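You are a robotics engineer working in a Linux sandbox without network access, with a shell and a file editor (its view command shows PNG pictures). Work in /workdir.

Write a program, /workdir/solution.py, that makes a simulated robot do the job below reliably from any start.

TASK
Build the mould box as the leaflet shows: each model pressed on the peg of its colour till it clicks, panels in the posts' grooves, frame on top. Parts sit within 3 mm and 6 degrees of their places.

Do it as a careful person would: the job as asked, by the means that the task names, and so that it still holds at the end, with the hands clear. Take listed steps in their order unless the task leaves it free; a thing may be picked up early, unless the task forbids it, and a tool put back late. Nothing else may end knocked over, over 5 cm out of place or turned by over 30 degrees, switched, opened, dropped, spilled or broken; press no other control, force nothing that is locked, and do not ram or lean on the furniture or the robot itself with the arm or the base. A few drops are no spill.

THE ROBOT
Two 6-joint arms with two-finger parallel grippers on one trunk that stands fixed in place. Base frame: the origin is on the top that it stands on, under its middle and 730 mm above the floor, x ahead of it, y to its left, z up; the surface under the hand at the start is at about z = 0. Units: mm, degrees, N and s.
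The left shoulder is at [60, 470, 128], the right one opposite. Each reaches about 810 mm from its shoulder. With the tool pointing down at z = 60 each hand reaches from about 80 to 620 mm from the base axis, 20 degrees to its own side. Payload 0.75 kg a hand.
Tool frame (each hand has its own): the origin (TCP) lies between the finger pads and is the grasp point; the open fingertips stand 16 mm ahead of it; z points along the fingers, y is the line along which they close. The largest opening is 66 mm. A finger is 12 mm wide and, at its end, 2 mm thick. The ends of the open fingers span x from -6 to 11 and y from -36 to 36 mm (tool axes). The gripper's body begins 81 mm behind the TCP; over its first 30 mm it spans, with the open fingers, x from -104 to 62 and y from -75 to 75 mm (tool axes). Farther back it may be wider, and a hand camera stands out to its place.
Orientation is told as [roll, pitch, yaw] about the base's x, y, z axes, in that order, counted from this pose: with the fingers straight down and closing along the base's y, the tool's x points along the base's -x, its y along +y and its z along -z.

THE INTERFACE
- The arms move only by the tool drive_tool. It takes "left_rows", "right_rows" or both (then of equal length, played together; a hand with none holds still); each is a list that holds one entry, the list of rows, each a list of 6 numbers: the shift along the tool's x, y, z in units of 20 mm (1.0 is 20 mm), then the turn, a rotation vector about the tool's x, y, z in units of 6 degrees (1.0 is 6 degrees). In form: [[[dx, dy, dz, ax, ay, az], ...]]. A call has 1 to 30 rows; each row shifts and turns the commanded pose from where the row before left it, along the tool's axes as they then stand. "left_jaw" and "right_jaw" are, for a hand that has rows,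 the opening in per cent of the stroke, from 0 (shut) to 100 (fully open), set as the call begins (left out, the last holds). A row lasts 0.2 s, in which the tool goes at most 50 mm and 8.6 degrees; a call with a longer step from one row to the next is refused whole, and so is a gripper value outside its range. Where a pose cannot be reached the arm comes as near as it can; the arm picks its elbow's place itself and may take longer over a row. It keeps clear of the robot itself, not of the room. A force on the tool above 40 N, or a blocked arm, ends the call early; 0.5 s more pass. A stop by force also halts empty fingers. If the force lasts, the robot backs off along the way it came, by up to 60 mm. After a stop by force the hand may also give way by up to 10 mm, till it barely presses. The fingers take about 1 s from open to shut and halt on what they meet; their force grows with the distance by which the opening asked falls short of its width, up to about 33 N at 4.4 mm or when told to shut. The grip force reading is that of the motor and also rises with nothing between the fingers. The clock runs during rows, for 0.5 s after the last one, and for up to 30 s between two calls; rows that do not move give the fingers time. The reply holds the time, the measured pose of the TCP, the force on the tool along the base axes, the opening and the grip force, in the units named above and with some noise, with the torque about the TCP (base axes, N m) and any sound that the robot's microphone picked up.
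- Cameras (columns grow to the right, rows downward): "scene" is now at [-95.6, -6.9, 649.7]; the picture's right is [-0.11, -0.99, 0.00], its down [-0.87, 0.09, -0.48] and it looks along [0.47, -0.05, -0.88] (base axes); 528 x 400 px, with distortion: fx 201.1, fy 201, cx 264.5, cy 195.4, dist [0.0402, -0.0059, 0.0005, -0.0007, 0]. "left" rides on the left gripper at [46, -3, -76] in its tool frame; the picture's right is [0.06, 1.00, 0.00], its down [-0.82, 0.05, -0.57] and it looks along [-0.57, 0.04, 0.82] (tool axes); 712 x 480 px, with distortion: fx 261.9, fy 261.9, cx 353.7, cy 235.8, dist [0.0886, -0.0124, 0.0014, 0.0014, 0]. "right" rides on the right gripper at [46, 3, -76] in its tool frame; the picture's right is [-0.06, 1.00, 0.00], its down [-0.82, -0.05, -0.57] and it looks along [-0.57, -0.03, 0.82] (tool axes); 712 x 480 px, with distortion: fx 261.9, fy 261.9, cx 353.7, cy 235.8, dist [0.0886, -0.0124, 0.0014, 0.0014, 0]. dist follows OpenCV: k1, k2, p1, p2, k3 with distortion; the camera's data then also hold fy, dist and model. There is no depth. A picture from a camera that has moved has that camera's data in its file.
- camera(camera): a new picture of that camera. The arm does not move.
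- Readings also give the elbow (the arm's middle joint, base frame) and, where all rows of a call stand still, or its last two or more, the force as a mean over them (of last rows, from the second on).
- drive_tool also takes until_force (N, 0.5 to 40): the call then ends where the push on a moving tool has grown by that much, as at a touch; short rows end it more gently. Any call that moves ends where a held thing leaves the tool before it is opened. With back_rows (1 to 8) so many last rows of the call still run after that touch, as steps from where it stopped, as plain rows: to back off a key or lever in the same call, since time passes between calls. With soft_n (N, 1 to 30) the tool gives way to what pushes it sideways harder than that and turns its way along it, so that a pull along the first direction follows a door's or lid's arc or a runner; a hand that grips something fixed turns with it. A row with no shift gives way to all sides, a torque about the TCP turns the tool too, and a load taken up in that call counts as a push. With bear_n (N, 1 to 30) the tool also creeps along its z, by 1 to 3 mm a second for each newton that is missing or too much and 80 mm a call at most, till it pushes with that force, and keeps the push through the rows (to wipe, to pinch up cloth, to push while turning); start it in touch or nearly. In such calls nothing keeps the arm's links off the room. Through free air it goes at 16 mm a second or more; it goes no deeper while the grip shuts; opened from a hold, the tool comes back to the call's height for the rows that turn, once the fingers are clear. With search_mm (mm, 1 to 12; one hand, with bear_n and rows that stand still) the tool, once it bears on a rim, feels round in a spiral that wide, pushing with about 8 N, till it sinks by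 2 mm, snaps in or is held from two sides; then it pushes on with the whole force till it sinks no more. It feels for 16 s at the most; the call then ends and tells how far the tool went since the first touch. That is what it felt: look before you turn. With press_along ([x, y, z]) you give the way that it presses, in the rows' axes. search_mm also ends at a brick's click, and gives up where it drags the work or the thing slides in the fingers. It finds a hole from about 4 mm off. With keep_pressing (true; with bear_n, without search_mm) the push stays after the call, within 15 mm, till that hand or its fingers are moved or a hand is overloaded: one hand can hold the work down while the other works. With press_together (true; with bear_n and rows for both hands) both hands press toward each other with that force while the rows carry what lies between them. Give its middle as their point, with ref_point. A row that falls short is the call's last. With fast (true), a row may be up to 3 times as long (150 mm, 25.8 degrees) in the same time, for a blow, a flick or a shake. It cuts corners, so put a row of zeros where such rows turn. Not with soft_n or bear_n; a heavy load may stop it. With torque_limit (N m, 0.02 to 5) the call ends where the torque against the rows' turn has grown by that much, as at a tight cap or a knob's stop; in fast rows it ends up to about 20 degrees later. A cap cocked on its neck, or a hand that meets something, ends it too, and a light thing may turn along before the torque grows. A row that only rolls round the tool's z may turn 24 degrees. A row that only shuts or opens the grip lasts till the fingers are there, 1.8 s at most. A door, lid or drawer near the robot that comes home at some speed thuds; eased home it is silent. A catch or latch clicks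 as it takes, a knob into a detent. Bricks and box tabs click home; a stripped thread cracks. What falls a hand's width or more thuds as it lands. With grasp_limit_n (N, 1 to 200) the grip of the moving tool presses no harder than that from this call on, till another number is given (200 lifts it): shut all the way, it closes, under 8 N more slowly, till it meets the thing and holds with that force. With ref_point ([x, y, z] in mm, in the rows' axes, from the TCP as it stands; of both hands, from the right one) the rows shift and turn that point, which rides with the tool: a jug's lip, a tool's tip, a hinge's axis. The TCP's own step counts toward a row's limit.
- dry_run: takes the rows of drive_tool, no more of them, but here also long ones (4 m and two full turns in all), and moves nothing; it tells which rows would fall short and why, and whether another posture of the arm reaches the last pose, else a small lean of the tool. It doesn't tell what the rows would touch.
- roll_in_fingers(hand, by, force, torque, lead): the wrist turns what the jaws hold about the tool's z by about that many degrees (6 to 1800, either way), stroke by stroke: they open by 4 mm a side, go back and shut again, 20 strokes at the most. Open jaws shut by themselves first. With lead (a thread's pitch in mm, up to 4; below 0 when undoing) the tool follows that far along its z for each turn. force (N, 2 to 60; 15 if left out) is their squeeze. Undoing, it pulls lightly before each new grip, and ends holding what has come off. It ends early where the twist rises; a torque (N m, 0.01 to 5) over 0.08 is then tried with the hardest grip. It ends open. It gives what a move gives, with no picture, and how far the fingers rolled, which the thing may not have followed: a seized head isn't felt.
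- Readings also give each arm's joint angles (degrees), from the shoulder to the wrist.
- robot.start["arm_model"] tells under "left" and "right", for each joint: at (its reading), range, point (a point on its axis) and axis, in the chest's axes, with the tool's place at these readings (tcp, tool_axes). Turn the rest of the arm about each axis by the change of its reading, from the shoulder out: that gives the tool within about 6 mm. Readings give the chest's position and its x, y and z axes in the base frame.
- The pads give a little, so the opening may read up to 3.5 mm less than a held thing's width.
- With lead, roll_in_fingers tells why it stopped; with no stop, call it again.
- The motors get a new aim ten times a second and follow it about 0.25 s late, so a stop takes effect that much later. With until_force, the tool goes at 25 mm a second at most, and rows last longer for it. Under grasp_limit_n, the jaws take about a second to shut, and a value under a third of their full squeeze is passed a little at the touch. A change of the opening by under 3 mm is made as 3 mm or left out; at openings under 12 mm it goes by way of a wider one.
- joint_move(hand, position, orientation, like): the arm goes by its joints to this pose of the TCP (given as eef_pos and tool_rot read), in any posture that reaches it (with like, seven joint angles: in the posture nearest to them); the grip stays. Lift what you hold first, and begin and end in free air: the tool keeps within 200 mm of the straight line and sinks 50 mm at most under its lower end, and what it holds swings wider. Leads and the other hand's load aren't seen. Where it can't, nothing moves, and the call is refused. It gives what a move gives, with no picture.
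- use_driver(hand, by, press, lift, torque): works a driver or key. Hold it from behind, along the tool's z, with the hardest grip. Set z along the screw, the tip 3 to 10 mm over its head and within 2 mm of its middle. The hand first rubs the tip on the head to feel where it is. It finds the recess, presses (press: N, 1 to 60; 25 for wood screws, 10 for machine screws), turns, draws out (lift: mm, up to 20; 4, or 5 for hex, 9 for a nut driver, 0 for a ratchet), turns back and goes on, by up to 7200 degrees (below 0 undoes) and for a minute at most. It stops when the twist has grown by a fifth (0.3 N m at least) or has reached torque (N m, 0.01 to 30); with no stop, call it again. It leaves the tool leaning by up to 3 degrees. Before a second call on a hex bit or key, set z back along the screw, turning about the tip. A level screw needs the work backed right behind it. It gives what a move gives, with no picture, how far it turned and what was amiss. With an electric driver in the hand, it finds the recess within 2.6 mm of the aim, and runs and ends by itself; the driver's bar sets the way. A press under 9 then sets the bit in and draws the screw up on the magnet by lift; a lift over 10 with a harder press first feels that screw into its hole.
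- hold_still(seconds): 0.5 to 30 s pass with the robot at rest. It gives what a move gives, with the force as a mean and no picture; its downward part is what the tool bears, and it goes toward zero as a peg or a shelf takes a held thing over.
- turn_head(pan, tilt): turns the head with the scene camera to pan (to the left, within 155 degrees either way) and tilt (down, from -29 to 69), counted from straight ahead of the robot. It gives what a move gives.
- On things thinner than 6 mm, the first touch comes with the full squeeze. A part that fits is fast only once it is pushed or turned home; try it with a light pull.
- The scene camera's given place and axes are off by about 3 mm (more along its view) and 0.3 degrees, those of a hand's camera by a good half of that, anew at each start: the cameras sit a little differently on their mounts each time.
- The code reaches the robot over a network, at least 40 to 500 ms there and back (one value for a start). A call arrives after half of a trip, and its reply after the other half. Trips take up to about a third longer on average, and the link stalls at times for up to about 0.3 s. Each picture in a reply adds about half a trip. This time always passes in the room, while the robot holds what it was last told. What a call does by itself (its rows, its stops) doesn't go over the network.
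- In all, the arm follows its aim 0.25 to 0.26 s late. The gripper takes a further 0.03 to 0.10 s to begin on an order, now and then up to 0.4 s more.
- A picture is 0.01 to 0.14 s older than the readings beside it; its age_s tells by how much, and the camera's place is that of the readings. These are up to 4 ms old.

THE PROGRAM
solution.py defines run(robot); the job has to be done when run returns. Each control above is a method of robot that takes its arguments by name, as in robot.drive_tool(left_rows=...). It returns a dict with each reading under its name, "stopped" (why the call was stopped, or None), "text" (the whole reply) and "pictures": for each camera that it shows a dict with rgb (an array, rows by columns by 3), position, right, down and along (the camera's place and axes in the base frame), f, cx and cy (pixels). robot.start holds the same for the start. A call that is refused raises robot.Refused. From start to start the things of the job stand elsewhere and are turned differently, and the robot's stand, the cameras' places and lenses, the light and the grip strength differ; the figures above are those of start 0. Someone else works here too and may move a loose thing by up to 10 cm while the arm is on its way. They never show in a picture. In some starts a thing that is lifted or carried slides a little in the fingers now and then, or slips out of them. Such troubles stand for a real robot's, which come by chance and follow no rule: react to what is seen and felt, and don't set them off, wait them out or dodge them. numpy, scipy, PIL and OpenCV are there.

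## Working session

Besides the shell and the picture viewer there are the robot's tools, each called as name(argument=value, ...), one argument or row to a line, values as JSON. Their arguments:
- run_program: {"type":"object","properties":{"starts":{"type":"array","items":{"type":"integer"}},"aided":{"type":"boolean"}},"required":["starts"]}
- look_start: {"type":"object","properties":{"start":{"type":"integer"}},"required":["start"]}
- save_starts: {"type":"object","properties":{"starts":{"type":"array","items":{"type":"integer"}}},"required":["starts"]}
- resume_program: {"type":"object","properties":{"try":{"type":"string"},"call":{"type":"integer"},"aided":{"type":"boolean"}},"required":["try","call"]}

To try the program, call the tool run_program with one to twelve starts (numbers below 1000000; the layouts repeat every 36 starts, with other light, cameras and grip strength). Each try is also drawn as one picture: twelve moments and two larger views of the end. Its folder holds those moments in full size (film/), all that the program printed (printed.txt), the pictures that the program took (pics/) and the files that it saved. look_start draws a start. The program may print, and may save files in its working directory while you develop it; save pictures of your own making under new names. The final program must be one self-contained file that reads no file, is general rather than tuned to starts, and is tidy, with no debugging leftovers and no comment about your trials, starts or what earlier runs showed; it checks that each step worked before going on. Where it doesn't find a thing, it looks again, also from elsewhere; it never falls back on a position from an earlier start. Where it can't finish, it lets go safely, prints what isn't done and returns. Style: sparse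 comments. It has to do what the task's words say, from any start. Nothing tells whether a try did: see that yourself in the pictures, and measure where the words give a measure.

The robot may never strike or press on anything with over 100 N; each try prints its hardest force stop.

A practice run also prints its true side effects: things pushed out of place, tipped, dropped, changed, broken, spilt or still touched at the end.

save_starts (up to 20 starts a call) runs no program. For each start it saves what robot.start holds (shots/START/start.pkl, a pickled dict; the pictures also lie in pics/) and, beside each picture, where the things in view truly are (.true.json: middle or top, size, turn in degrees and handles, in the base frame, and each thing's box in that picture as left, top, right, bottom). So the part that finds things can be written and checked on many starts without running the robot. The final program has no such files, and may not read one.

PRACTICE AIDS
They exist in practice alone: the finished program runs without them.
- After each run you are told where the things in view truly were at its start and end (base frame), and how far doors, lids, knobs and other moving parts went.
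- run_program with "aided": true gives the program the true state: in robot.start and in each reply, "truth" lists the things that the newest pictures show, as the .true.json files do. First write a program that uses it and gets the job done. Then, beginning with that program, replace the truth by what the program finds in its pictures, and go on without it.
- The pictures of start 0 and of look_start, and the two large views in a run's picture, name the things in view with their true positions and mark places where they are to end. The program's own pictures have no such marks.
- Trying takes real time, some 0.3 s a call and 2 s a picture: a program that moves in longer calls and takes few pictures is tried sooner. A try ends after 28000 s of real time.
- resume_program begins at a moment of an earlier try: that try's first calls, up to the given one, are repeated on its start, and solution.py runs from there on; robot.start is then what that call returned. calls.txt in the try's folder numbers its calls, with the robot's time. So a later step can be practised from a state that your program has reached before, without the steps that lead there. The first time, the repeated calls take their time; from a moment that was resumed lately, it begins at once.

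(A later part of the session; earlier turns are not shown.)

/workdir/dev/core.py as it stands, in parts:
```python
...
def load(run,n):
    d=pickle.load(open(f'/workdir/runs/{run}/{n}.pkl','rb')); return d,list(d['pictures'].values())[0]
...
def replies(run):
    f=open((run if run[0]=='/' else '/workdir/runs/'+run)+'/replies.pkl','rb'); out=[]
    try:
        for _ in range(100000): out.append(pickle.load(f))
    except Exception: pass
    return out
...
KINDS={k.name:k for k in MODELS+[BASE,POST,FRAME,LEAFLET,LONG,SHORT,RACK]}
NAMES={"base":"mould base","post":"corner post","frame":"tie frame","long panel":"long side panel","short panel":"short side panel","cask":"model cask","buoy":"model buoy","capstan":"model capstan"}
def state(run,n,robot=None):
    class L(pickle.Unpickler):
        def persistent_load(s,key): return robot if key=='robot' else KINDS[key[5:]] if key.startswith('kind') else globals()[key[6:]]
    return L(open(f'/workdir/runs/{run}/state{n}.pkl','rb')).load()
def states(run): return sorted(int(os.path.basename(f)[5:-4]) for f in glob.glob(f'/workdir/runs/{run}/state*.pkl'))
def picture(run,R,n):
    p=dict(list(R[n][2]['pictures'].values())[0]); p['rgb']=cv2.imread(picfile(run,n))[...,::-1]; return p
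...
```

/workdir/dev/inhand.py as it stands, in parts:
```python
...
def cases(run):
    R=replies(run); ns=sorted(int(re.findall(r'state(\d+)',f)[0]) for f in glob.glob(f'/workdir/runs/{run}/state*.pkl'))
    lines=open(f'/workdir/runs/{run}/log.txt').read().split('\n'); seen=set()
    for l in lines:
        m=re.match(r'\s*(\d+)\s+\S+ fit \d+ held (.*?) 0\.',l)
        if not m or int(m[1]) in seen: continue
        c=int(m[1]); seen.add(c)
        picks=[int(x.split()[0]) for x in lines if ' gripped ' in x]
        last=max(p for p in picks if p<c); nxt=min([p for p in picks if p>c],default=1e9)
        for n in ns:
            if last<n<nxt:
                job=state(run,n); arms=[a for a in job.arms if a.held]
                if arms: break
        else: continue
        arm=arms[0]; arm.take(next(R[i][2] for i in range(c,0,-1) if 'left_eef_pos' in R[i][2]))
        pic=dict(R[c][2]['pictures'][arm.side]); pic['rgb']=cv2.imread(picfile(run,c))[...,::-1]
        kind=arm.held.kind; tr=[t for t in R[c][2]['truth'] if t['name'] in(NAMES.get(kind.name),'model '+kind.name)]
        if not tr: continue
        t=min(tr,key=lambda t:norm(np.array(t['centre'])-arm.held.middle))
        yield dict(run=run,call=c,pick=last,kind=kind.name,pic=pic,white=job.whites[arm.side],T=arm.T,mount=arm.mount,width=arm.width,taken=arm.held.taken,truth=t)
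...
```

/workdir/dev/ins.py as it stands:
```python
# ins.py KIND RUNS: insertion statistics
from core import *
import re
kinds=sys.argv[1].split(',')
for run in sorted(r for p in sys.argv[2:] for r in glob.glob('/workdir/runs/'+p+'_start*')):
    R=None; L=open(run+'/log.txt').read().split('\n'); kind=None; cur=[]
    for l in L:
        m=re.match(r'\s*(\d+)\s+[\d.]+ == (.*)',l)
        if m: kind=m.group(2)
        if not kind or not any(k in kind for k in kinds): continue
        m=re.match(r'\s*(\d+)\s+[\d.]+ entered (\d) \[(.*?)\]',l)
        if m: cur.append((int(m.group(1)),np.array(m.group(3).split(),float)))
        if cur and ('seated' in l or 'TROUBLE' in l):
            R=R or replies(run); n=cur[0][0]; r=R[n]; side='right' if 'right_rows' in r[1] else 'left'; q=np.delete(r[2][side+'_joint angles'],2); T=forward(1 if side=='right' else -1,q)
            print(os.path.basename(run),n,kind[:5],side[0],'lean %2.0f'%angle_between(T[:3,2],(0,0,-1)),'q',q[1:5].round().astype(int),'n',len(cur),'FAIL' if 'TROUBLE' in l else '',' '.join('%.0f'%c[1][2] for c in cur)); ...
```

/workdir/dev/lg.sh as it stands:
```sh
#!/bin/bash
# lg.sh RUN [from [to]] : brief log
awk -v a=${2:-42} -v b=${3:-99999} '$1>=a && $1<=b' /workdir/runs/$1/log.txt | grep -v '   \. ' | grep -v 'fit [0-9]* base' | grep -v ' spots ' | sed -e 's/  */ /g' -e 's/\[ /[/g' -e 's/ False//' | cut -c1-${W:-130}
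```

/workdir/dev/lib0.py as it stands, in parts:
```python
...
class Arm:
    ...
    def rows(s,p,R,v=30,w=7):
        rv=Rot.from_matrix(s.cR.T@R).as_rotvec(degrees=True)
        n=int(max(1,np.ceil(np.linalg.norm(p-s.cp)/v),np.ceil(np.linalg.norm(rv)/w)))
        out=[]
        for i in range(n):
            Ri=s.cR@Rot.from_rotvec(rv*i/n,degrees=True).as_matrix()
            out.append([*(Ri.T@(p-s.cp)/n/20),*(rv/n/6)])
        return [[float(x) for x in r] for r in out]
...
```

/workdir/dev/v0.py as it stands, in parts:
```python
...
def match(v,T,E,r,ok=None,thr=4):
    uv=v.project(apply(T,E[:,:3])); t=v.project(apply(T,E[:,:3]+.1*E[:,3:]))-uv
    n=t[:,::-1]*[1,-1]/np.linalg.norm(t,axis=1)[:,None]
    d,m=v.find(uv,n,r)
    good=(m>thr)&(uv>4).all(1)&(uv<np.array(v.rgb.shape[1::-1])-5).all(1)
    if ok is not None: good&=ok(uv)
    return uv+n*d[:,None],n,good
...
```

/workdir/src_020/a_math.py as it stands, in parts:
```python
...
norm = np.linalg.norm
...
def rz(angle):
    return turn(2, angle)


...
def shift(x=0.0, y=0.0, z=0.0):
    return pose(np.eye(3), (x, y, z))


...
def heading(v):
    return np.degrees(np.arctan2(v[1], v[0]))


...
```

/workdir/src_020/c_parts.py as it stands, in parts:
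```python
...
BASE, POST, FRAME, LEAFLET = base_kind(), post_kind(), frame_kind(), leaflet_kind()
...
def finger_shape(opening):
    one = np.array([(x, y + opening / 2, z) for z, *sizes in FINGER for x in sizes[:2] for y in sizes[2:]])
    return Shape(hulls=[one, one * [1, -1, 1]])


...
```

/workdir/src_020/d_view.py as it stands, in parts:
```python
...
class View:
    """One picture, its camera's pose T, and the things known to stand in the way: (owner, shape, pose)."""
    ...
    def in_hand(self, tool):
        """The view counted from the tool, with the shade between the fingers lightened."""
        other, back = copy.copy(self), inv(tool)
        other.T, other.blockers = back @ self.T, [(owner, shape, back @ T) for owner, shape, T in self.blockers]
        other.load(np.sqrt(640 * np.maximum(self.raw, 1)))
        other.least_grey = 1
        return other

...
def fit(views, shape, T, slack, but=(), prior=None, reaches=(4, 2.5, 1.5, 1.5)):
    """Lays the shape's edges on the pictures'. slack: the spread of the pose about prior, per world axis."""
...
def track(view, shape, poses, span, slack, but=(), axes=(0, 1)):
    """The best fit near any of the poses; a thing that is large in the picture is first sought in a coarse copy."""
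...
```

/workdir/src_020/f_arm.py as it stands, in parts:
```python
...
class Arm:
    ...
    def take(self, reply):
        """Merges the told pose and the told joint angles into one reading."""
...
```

```bash
cd /workdir/dev && cat > twinset.py <<'EOF'
# collects post views: (tag, picture, camera pose, white, blockers' arm pose/width, fitted pose with true twin, held?)
from core import *
import re
out=[]
for run in sorted(glob.glob('/workdir/runs/019_start*')+glob.glob('/workdir/runs/020_start*')):
    run=os.path.basename(run); R=replies(run); S=states(run)
    for l in open(f'/workdir/runs/{run}/log.txt'):
        m=re.match(r'\s*(\d+)\s+[\d.]+ fit (\d+) (held |seated |)post ([\d.]+) \d+ \[(.*?)\]',l)
        if not m: continue
        n=int(m.group(1)); what=m.group(3).strip(); p=np.array(m.group(5).split(),float)
        job=state(run,max(s for s in S if s<n)); side=R[n][1]['camera']; arm=[a for a in job.arms if a.side==side][0]
        arm.take([r for r in R[1:n] if r[0]!='camera'][-1][2])
        if what=='held':
            if out[-1][2]=='held': continue
            th=arm.held; T=arm.T@th.local; c=th.middle
        else: c=p+[0,0,35]
        tr=[t for t in R[n][2]['truth'] if t['name']=='corner post']
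        if not tr: continue
        t=min(tr,key=lambda t:norm(np.array(t['centre'])-c))
        if norm(np.array(t['centre'])-c)>20 or t['tilt']>6: print('skip',run,n,t); continue
        if what=='held':
            T=min((T@rz(a) for a in(0,90,180,270)),key=lambda T:abs((heading(T[:3,0])-t['yaw'])%360-180))
        else: T=shift(*p)@rz(t['yaw']+180)
        out.append((run,n,what,picture(run,R,n),arm.T@arm.mount,job.whites[side],arm.T,arm.width,T))
for o in out: o[3]['rgb']=np.ascontiguousarray(o[3]['rgb'])
pickle.dump(out,open('twinset.pkl','wb')); print(len(out))
EOF
python3 twinset.py; cat > t1.py <<'EOF'
from core import *
D=pickle.load(open('twinset.pkl','rb')); rows=[]
for run,n,what,pic,cam,white,tool,w,T in D:
    v=View(pic,cam,white); v.blockers=[(0,finger_shape(w),tool)]
    T=track(v,POST.shape,[T],3,RESTING if what!='held' else (2,2,2,1,1,1)).T if what!='seated' else T
    res=[]
    for mode in(0,1):
        u=v.in_hand(np.eye(4)) if mode else v
        f=[fit([u],POST.shape,T@rz(a),(1,1,1,.6,.6,2),reaches=(2.5,1.5,1.5)) for a in(0,90,180,270)]
        res.append(f[0].evidence-max(g.evidence for g in f[1:]))
    rows.append((res[0],res[1],run,n,what,f[0].share,f[0].length))
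for what in('','held','seated'):
    r=[x for x in rows if x[4]==what]; print(what,len(r),np.percentile([x[0] for x in r],[0,5,10,25,50,90]),np.percentile([x[1] for x in r],[0,5,10,25,50,90]))
    for x in sorted(r)[:7]: print('   %.0f %.0f %s %d %s %.2f %.0f'%x)
EOF
python3 t1.py
```

```text
196
 99 [-5.67 16.27 18.14 27.6  35.58 48.4 ] [-5.74 15.53 16.9  24.68 32.77 47.34]
   -6 -6 020_start12 219  0.64 498
   0 -2 020_start10 266  0.79 511
   9 8 019_start1 180  0.56 438
   11 15 020_start6 193  0.68 439
   16 13 020_start5 170  0.64 453
   16 22 019_start4 251  0.82 453
   16 21 020_start8 225  0.60 854
held 49 [ 7.36 11.03 13.15 20.23 32.43 44.92] [-2.77  6.17 10.02 15.26 25.4  42.08]
   7 4 020_start6 132 held 0.70 609
   8 18 020_start6 153 held 0.68 602
   11 12 019_start0 169 held 0.66 864
   11 15 020_start15 147 held 0.74 664
   13 5 020_start6 204 held 0.59 1385
   13 22 020_start12 181 held 0.64 665
   16 8 020_start11 169 held 0.70 599
seated 48 [15.26 22.21 30.42 34.8  44.96 53.46] [ 3.02 14.89 24.44 30.82 40.22 49.62]
   15 3 020_start15 181 seated 0.56 719
   17 10 019_start1 177 seated 0.63 632
   20 24 020_start5 187 seated 0.57 682
   26 25 020_start10 290 seated 0.65 549
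   30 24 020_start10 217 seated 0.66 729
   30 35 020_start8 240 seated 0.64 884
   31 26 020_start14 176 seated 0.64 654
```

```bash
cd /workdir/dev && python3 ins.py cask,buoy,capstan,panel,frame 020 | awk '{k=$3; s[k]=s[k]" "$(NF>0?0:0)} {for(i=1;i<=NF;i++) if($i=="n") a[k]=a[k]" "$(i+1)} END{for(k in a) print k,a[k]}'; grep -h -E 'seated' ../runs/020_start*/log.txt ../runs/019_start*/log.txt | sed -e 's/  */ /g' -e 's/\[ /[/g' -e 's/ panel//' | awk '{k=$6; n[k]++; sh[k]=sh[k]" "$7} END{for(k in n) print k, n[k], sh[k]}' | while read k n r; do echo $k $n $(echo $r | tr ' ' '\n' | sort -n | head -8); done; grep -h -E 'fit [0-9]+ (cask|buoy|capstan|post|frame|long|short|slotted|base)' ../runs/020_start*/log.txt ../runs/019_start*/log.txt | awk '$1>7' | sed -e 's/  */ /g' -e 's/\[ /[/g' -e 's/ panel//' -e 's/ block//'| awk '{k=$5; n[k]++; sh[k]=sh[k]" "$6} END{for(k in n) print k, n[k], sh[k]}' | while read k n r; do echo $k $n $(echo $r | tr ' ' '\n' | sort -n | head -12) median $(echo $r | tr ' ' '\n' | sort -n | sed -n $((n/2))p); done; grep -h SLID ../runs/020_start*/log.txt | sed -e 's/  */ /g' | cut -c1-130
```

```text
capst  1 1 2 1 1 1 1 1
cask  1 1 2 1 1 1 1 1 1 1 1
buoy  1 1 1 1 1 1 1 1 1 1 1
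frame  1 1 1 7 7 7 7 1 1
short  1 1 1 1 1 1 1 1 1 1 1 1 1 3
long  1 7 7 7 7 1 1 1 1 1 1 1 1 1 1 1 2 1 1
cask 16 0.48 0.59 0.66 0.67 0.69 0.70 0.72 0.77
capstan 12 0.53 0.60 0.61 0.62 0.63 0.64 0.68 0.69
buoy 15 0.45 0.52 0.58 0.58 0.58 0.59 0.60 0.60
frame 9 0.82 0.85 0.87 0.89 0.90 0.91 0.91 0.92
short 21 0.82 0.83 0.84 0.90 0.90 0.90 0.92 0.93
long 23 0.87 0.88 0.88 0.90 0.91 0.93 0.93 0.94
post 48 0.59 0.60 0.60 0.61 0.63 0.63 0.63 0.64
cask 43 0.58 0.60 0.60 0.61 0.61 0.64 0.66 0.68 0.68 0.70 0.70 0.71 median 0.75
base 562 0.46 0.50 0.50 0.51 0.53 0.53 0.53 0.54 0.54 0.56 0.56 0.56 median 0.77
capstan 42 0.63 0.63 0.63 0.64 0.65 0.66 0.66 0.67 0.68 0.68 0.68 0.69 median 0.74
buoy 47 0.55 0.56 0.57 0.59 0.59 0.59 0.63 0.64 0.64 0.66 0.66 0.67 median 0.73
short 27 0.65 0.76 0.77 0.78 0.79 0.82 0.83 0.84 0.85 0.85 0.86 0.86 median 0.87
long 36 0.69 0.69 0.71 0.73 0.76 0.77 0.80 0.80 0.81 0.83 0.84 0.85 median 0.89
frame 67 0.52 0.55 0.68 0.68 0.69 0.70 0.70 0.70 0.70 0.70 0.71 0.72 median 0.83
post 99 0.54 0.55 0.60 0.61 0.61 0.61 0.61 0.63 0.63 0.64 0.64 0.65 median 0.72
slotted 119 0.00 0.62 0.67 0.67 0.67 0.68 0.69 0.71 0.73 0.74 0.74 0.75 median 0.83
 148 373.9 fit 45 held post 0.70 677 [16.74 -0.14 57.4 ] [ 0.5 -0.04 1.95] [ 0.17 -0.41 0.27] SLID
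 302 688.6 fit 82 held long panel 0.91 762 [ 3.56 -0.02 52.01] [ 1.4 -0.01 3.8 ] [ 0.03 -1.01 -0.1 ] SLID
 431 982.4 fit 118 held long panel 0.93 541 [ 0.68 0.03 54.35] [-2.06 -0.02 5.02] [-0.02 0.62 -0.01] SLID
 340 807.9 fit 97 held short panel 0.90 746 [-3.69 -0.13 50.69] [-9.47 0.05 7.07] [ 0.11 -36.17 0.39] SLID
 282 659.2 fit 76 held long panel 0.92 706 [16.44 -0.31 50.64] [ 3.24 -0.14 3.26] [ 0.36 -0.8 -0.12] SLID
 369 856.9 fit 103 held frame 0.78 1188 [ -0.33 -49.89 21.34] [-1.97 -0.02 3.36] [-1.42 -5. 0.29] SLID
 393 912.7 fit 109 held frame 0.70 1131 [ -0.82 -50.32 15.72] [-3.35 -0.02 -0.27] [-0.1 -3.56 0.23] SLID
 268 657.6 fit 76 held long panel 0.85 682 [25.44 0.32 38.12] [ 2.93 0.14 -4.21] [-0.4 1.32 0.12] SLID
 303 739.8 fit 86 held short panel 0.80 705 [ 2.23 0.81 49.09] [-0.14 0.56 -0.89] [-0.54 -0.37 0.04] SLID
 78 246.9 fit 27 held buoy 0.72 484 [-7.95 0.06 22.14] [0.5 0.1 2.58] [ 0.08 -0.68 0.08] SLID
 152 391.8 fit 42 held post 0.61 873 [ 3.13 0.27 60.8 ] [-0.4 0.52 3.02] [0.4 0.72 0.51] SLID
 201 499.0 fit 56 held post 0.69 849 [ 2.44 -0.04 61.68] [-0.29 -0.02 3.74] [ 0.04 0.15 -0.43] SLID
```

```bash
cd /workdir/dev && for r in ../runs/020_start*; do grep -E 'bear|seated (cask|buoy|capstan)|entered' $r/log.txt | sed -e 's/  */ /g' -e 's/\[ /[/g' | awk '/entered/{l=$0; b=""} /bear/{b=b" "$4":"$7 ($NF=="True"?"*":"")} /seated/{print $6, b, "seen", $14}' | tr '\n' ';'; echo; done; cd ..; W=150 dev/lg.sh 020_start11 290 345 | grep -v -E 'hover|gripped'; W=150 dev/lg.sh 020_start12 215 228
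```

```text
cask  5:0.35 10:0.21 15:-0.63* seen 0.52;buoy  5:1.58 10:1.07 15:0.15* seen 0.16;capstan  5:0.18 10:-0.82* seen 2.12;
cask  5:0.64 10:0.56 15:0.5 20:0.1 25:-0.81* seen 0.29;buoy  5:1.02 10:0.91 15:0.64 20:-0.3* seen 1.24;capstan  5:1.22 10:1.63 15:1.38 20:-0.09* seen 2.17;
cask  5:-0.21 10:-1.29* seen -0.04;buoy  5:3.46 10:2.43* seen -0.26;capstan  5:1.13 10:0.91 15:-0.08* seen 0.05;
cask  5:0.76 10:0.65 15:-0.22* seen 0.15;buoy  5:1.45 10:0.04* seen -0.17;
cask  5:1.19 10:0.26* seen 0.17;buoy  5:1.43 10:0.27* seen 1.;capstan  5:0.91 10:0.84 15:0.74 20:0.48 25:0.2 seen 1.94;
cask  5:0.78 10:-0.35* seen -0.18;buoy  5:1.13 10:0.19* seen 0.56;capstan  5:1.29 10:1.18 15:0.38* seen -0.03;

cask  5:0.55 10:-0.42* seen 0.48;buoy  5:1.49 10:0.36* seen 1.11;capstan  5:0.75 10:-0.67* seen 1.28;
cask  5:0.74 10:-0.23* seen 0.02;buoy  5:1.17 10:1.1 15:0.08* seen 1.22;capstan  5:0.52 10:-0.3* seen 0.55;
cask  5:1.58 10:1.59 15:0.85* seen -0.06;buoy  5:0.79 10:0.01* seen 1.15;
cask  5:1.7 10:1.6 15:0.43* seen -0.12;buoy  5:0.96 10:0.77 15:-0.03* seen 1.17;capstan  5:2.16 10:1.91 15:0.62* seen -0.29;
cask  5:1.27 10:0.27* seen 0.29;buoy  5:0.56* seen 0.24;
 291 693.6 levelled [-6.56 -1.36 49.87 -0.41 -0.41 -0.1 ] [4.1 -8.3 2.2]
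 292 698.0 centred [-0.08 0.52 32.11 -0.16 0.06 0.05] [1. -3.4 -0.8]
 293 698.0 fit 82 held long panel 0.92 546 [13.86 0.12 46.3 ] [0.03 0. 0.04] [-0.03 -0.05 0. ] 
 294 701.3 entered 0 [0.17 -0.78 2.85 -0.58 -0.17 0.05] [3.2 -5.5 1.6]
 295 702.8 bear 4 [-0.72 0.28 -0.53 -0.35 -0.11 -0.03] [3.5 -6.7 1.8]
 299 707.7 fit 84 seated long panel 0.97 498 [390.83 -1.44 15.01] [0. -0.01 -1.08 0. -0.06 0.02]
 299 707.7 == short panel
 299 707.7 plan short panel 0.15 -1 0 [315.69 40.46 16. ] lean 0.54 0.00
 301 714.9 fit 85 slotted block 0.82 1690 [268.19 261.8 0.29]
 301 714.9 fit 86 short panel 0.89 465 [251.87 253.93 8.28]
 308 733.3 == short panel
 309 733.3 fit 87 held short panel 0.91 680 [3. -0.12 48.47] [0.14 0.09 -0.02] [0.47 -0.41 0.07] 
 309 733.3 handiest [0.]
 309 733.3 handiest [0.09 0.82]
 312 743.0 levelled [0.7 5.46 48. -0.65 -0.23 -0.2 ] [0.9 -1.7 -0.1]
 313 747.1 centred [0.2 0.81 34.02 -0.15 -0.18 0.02] [0.5 -0.8 0. ]
 314 747.1 fit 89 held short panel 0.91 645 [3.04 -0.13 48.57] [0.03 -0.02 0.1 ] [-0.02 0.01 0.01] 
 315 750.6 entered 0 [0.28 -0.36 0.98 -0.33 -0.09 -0.05] [-4.7 6.3 -2.2]
 319 755.3 fit 91 seated short panel 0.90 433 [314.63 39.19 16.61] [-0.56 -0.63 0.28 0.44 0.86 -0.25]
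 319 755.3 == short panel
 319 755.3 plan short panel 1.10 -1 1 [454.35 55.17 16. ] lean 0.35 0.00
 322 765.4 fit 92 slotted block 0.91 1394 [267.93 261.61 0.66]
 322 765.4 fit 93 short panel 0.92 480 [219.29 238.16 8.76]
 331 786.9 == short panel
 332 786.9 fit 94 held short panel 0.92 485 [21.14 0.16 48.67] [-0.21 0.24 -0.02] [0.16 0.02 0.09] 
 332 786.9 handiest [0.44]
 332 786.9 handiest [0.08 inf]
 335 796.4 levelled [-0. 6.57 52.44 -0.61 -0.4 0.1 ] [-0.5 1.4 0.4]
 336 801.0 centred [1.08 -1.45 52. -1.36 -1.29 0.03] [-10.5 9.6 2.4]
 337 801.0 fit 96 held short panel 0.90 474 [21.13 -0.08 48.63] [-0. -0.19 -0.04] [0.12 -0.02 -0.19] 
 338 805.1 entered 0 [2.05 -8.17 24.67 -2.54 -1.77 -0.22] [0.5 -1.6 13.1]
 339 807.9 == short panel
 340 807.9 fit 97 held short panel 0.90 746 [-3.69 -0.13 50.69] [-9.47 0.05 7.07] [0.11 -36.17 0.39] SLID
 340 807.9 handiest [inf]
 340 807.9 !! TROUBLE Trouble the short panel sits badly in the fingers
 340 807.9 == short panel
 340 807.9 plan short panel 6.88 -1 None [210. 0. 0.] lean 3.44 36.17
 342 816.8 fit 99 held short panel 0.93 749 [-3.92 -0.13 50.42] [-0.33 0. -0.34] [0.09 0.25 -0.14] 
 216 513.8 fit 58 seated post 0.63 639 [357.5 -167.2 5.15] [-0.13 -0.05 -1.37 0.06 0.33 -0.15]
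 216 513.8 == post
 219 521.0 fit 59 post 0.63 524 [131.95 -61.86 -0.39]
 219 521.0 plan post 0.00 1 1 [364.08 -27.28 6. ] lean 0.47 0.00
 221 527.7 fit 60 post 0.70 532 [132.12 -61.44 -2.66]
 221 527.7 !! TROUBLE Trouble the post has moved
 221 527.7 == post
 221 527.7 plan post 0.00 1 1 [364.08 -27.28 6. ] lean 0.06 0.00
 223 533.2 fit 61 post 0.71 537 [132.33 -61.36 -2.83]
 227 539.6 gripped 21.00 22 [-0.51 -0.11 -0.26 0.58 -0.1 -0.08]
```

```bash
cd /workdir && wc -l src/*.py && ls runs | tail -5
```

```text
  134 src/a_math.py
  137 src/b_shape.py
  165 src/c_parts.py
  245 src/d_view.py
  173 src/e_plan.py
  200 src/f_arm.py
  204 src/g_job.py
  179 src/h_work.py
  180 src/i_job.py
 1617 total
020_start9
021_start13
021_start3
022_start3
023_start3
```

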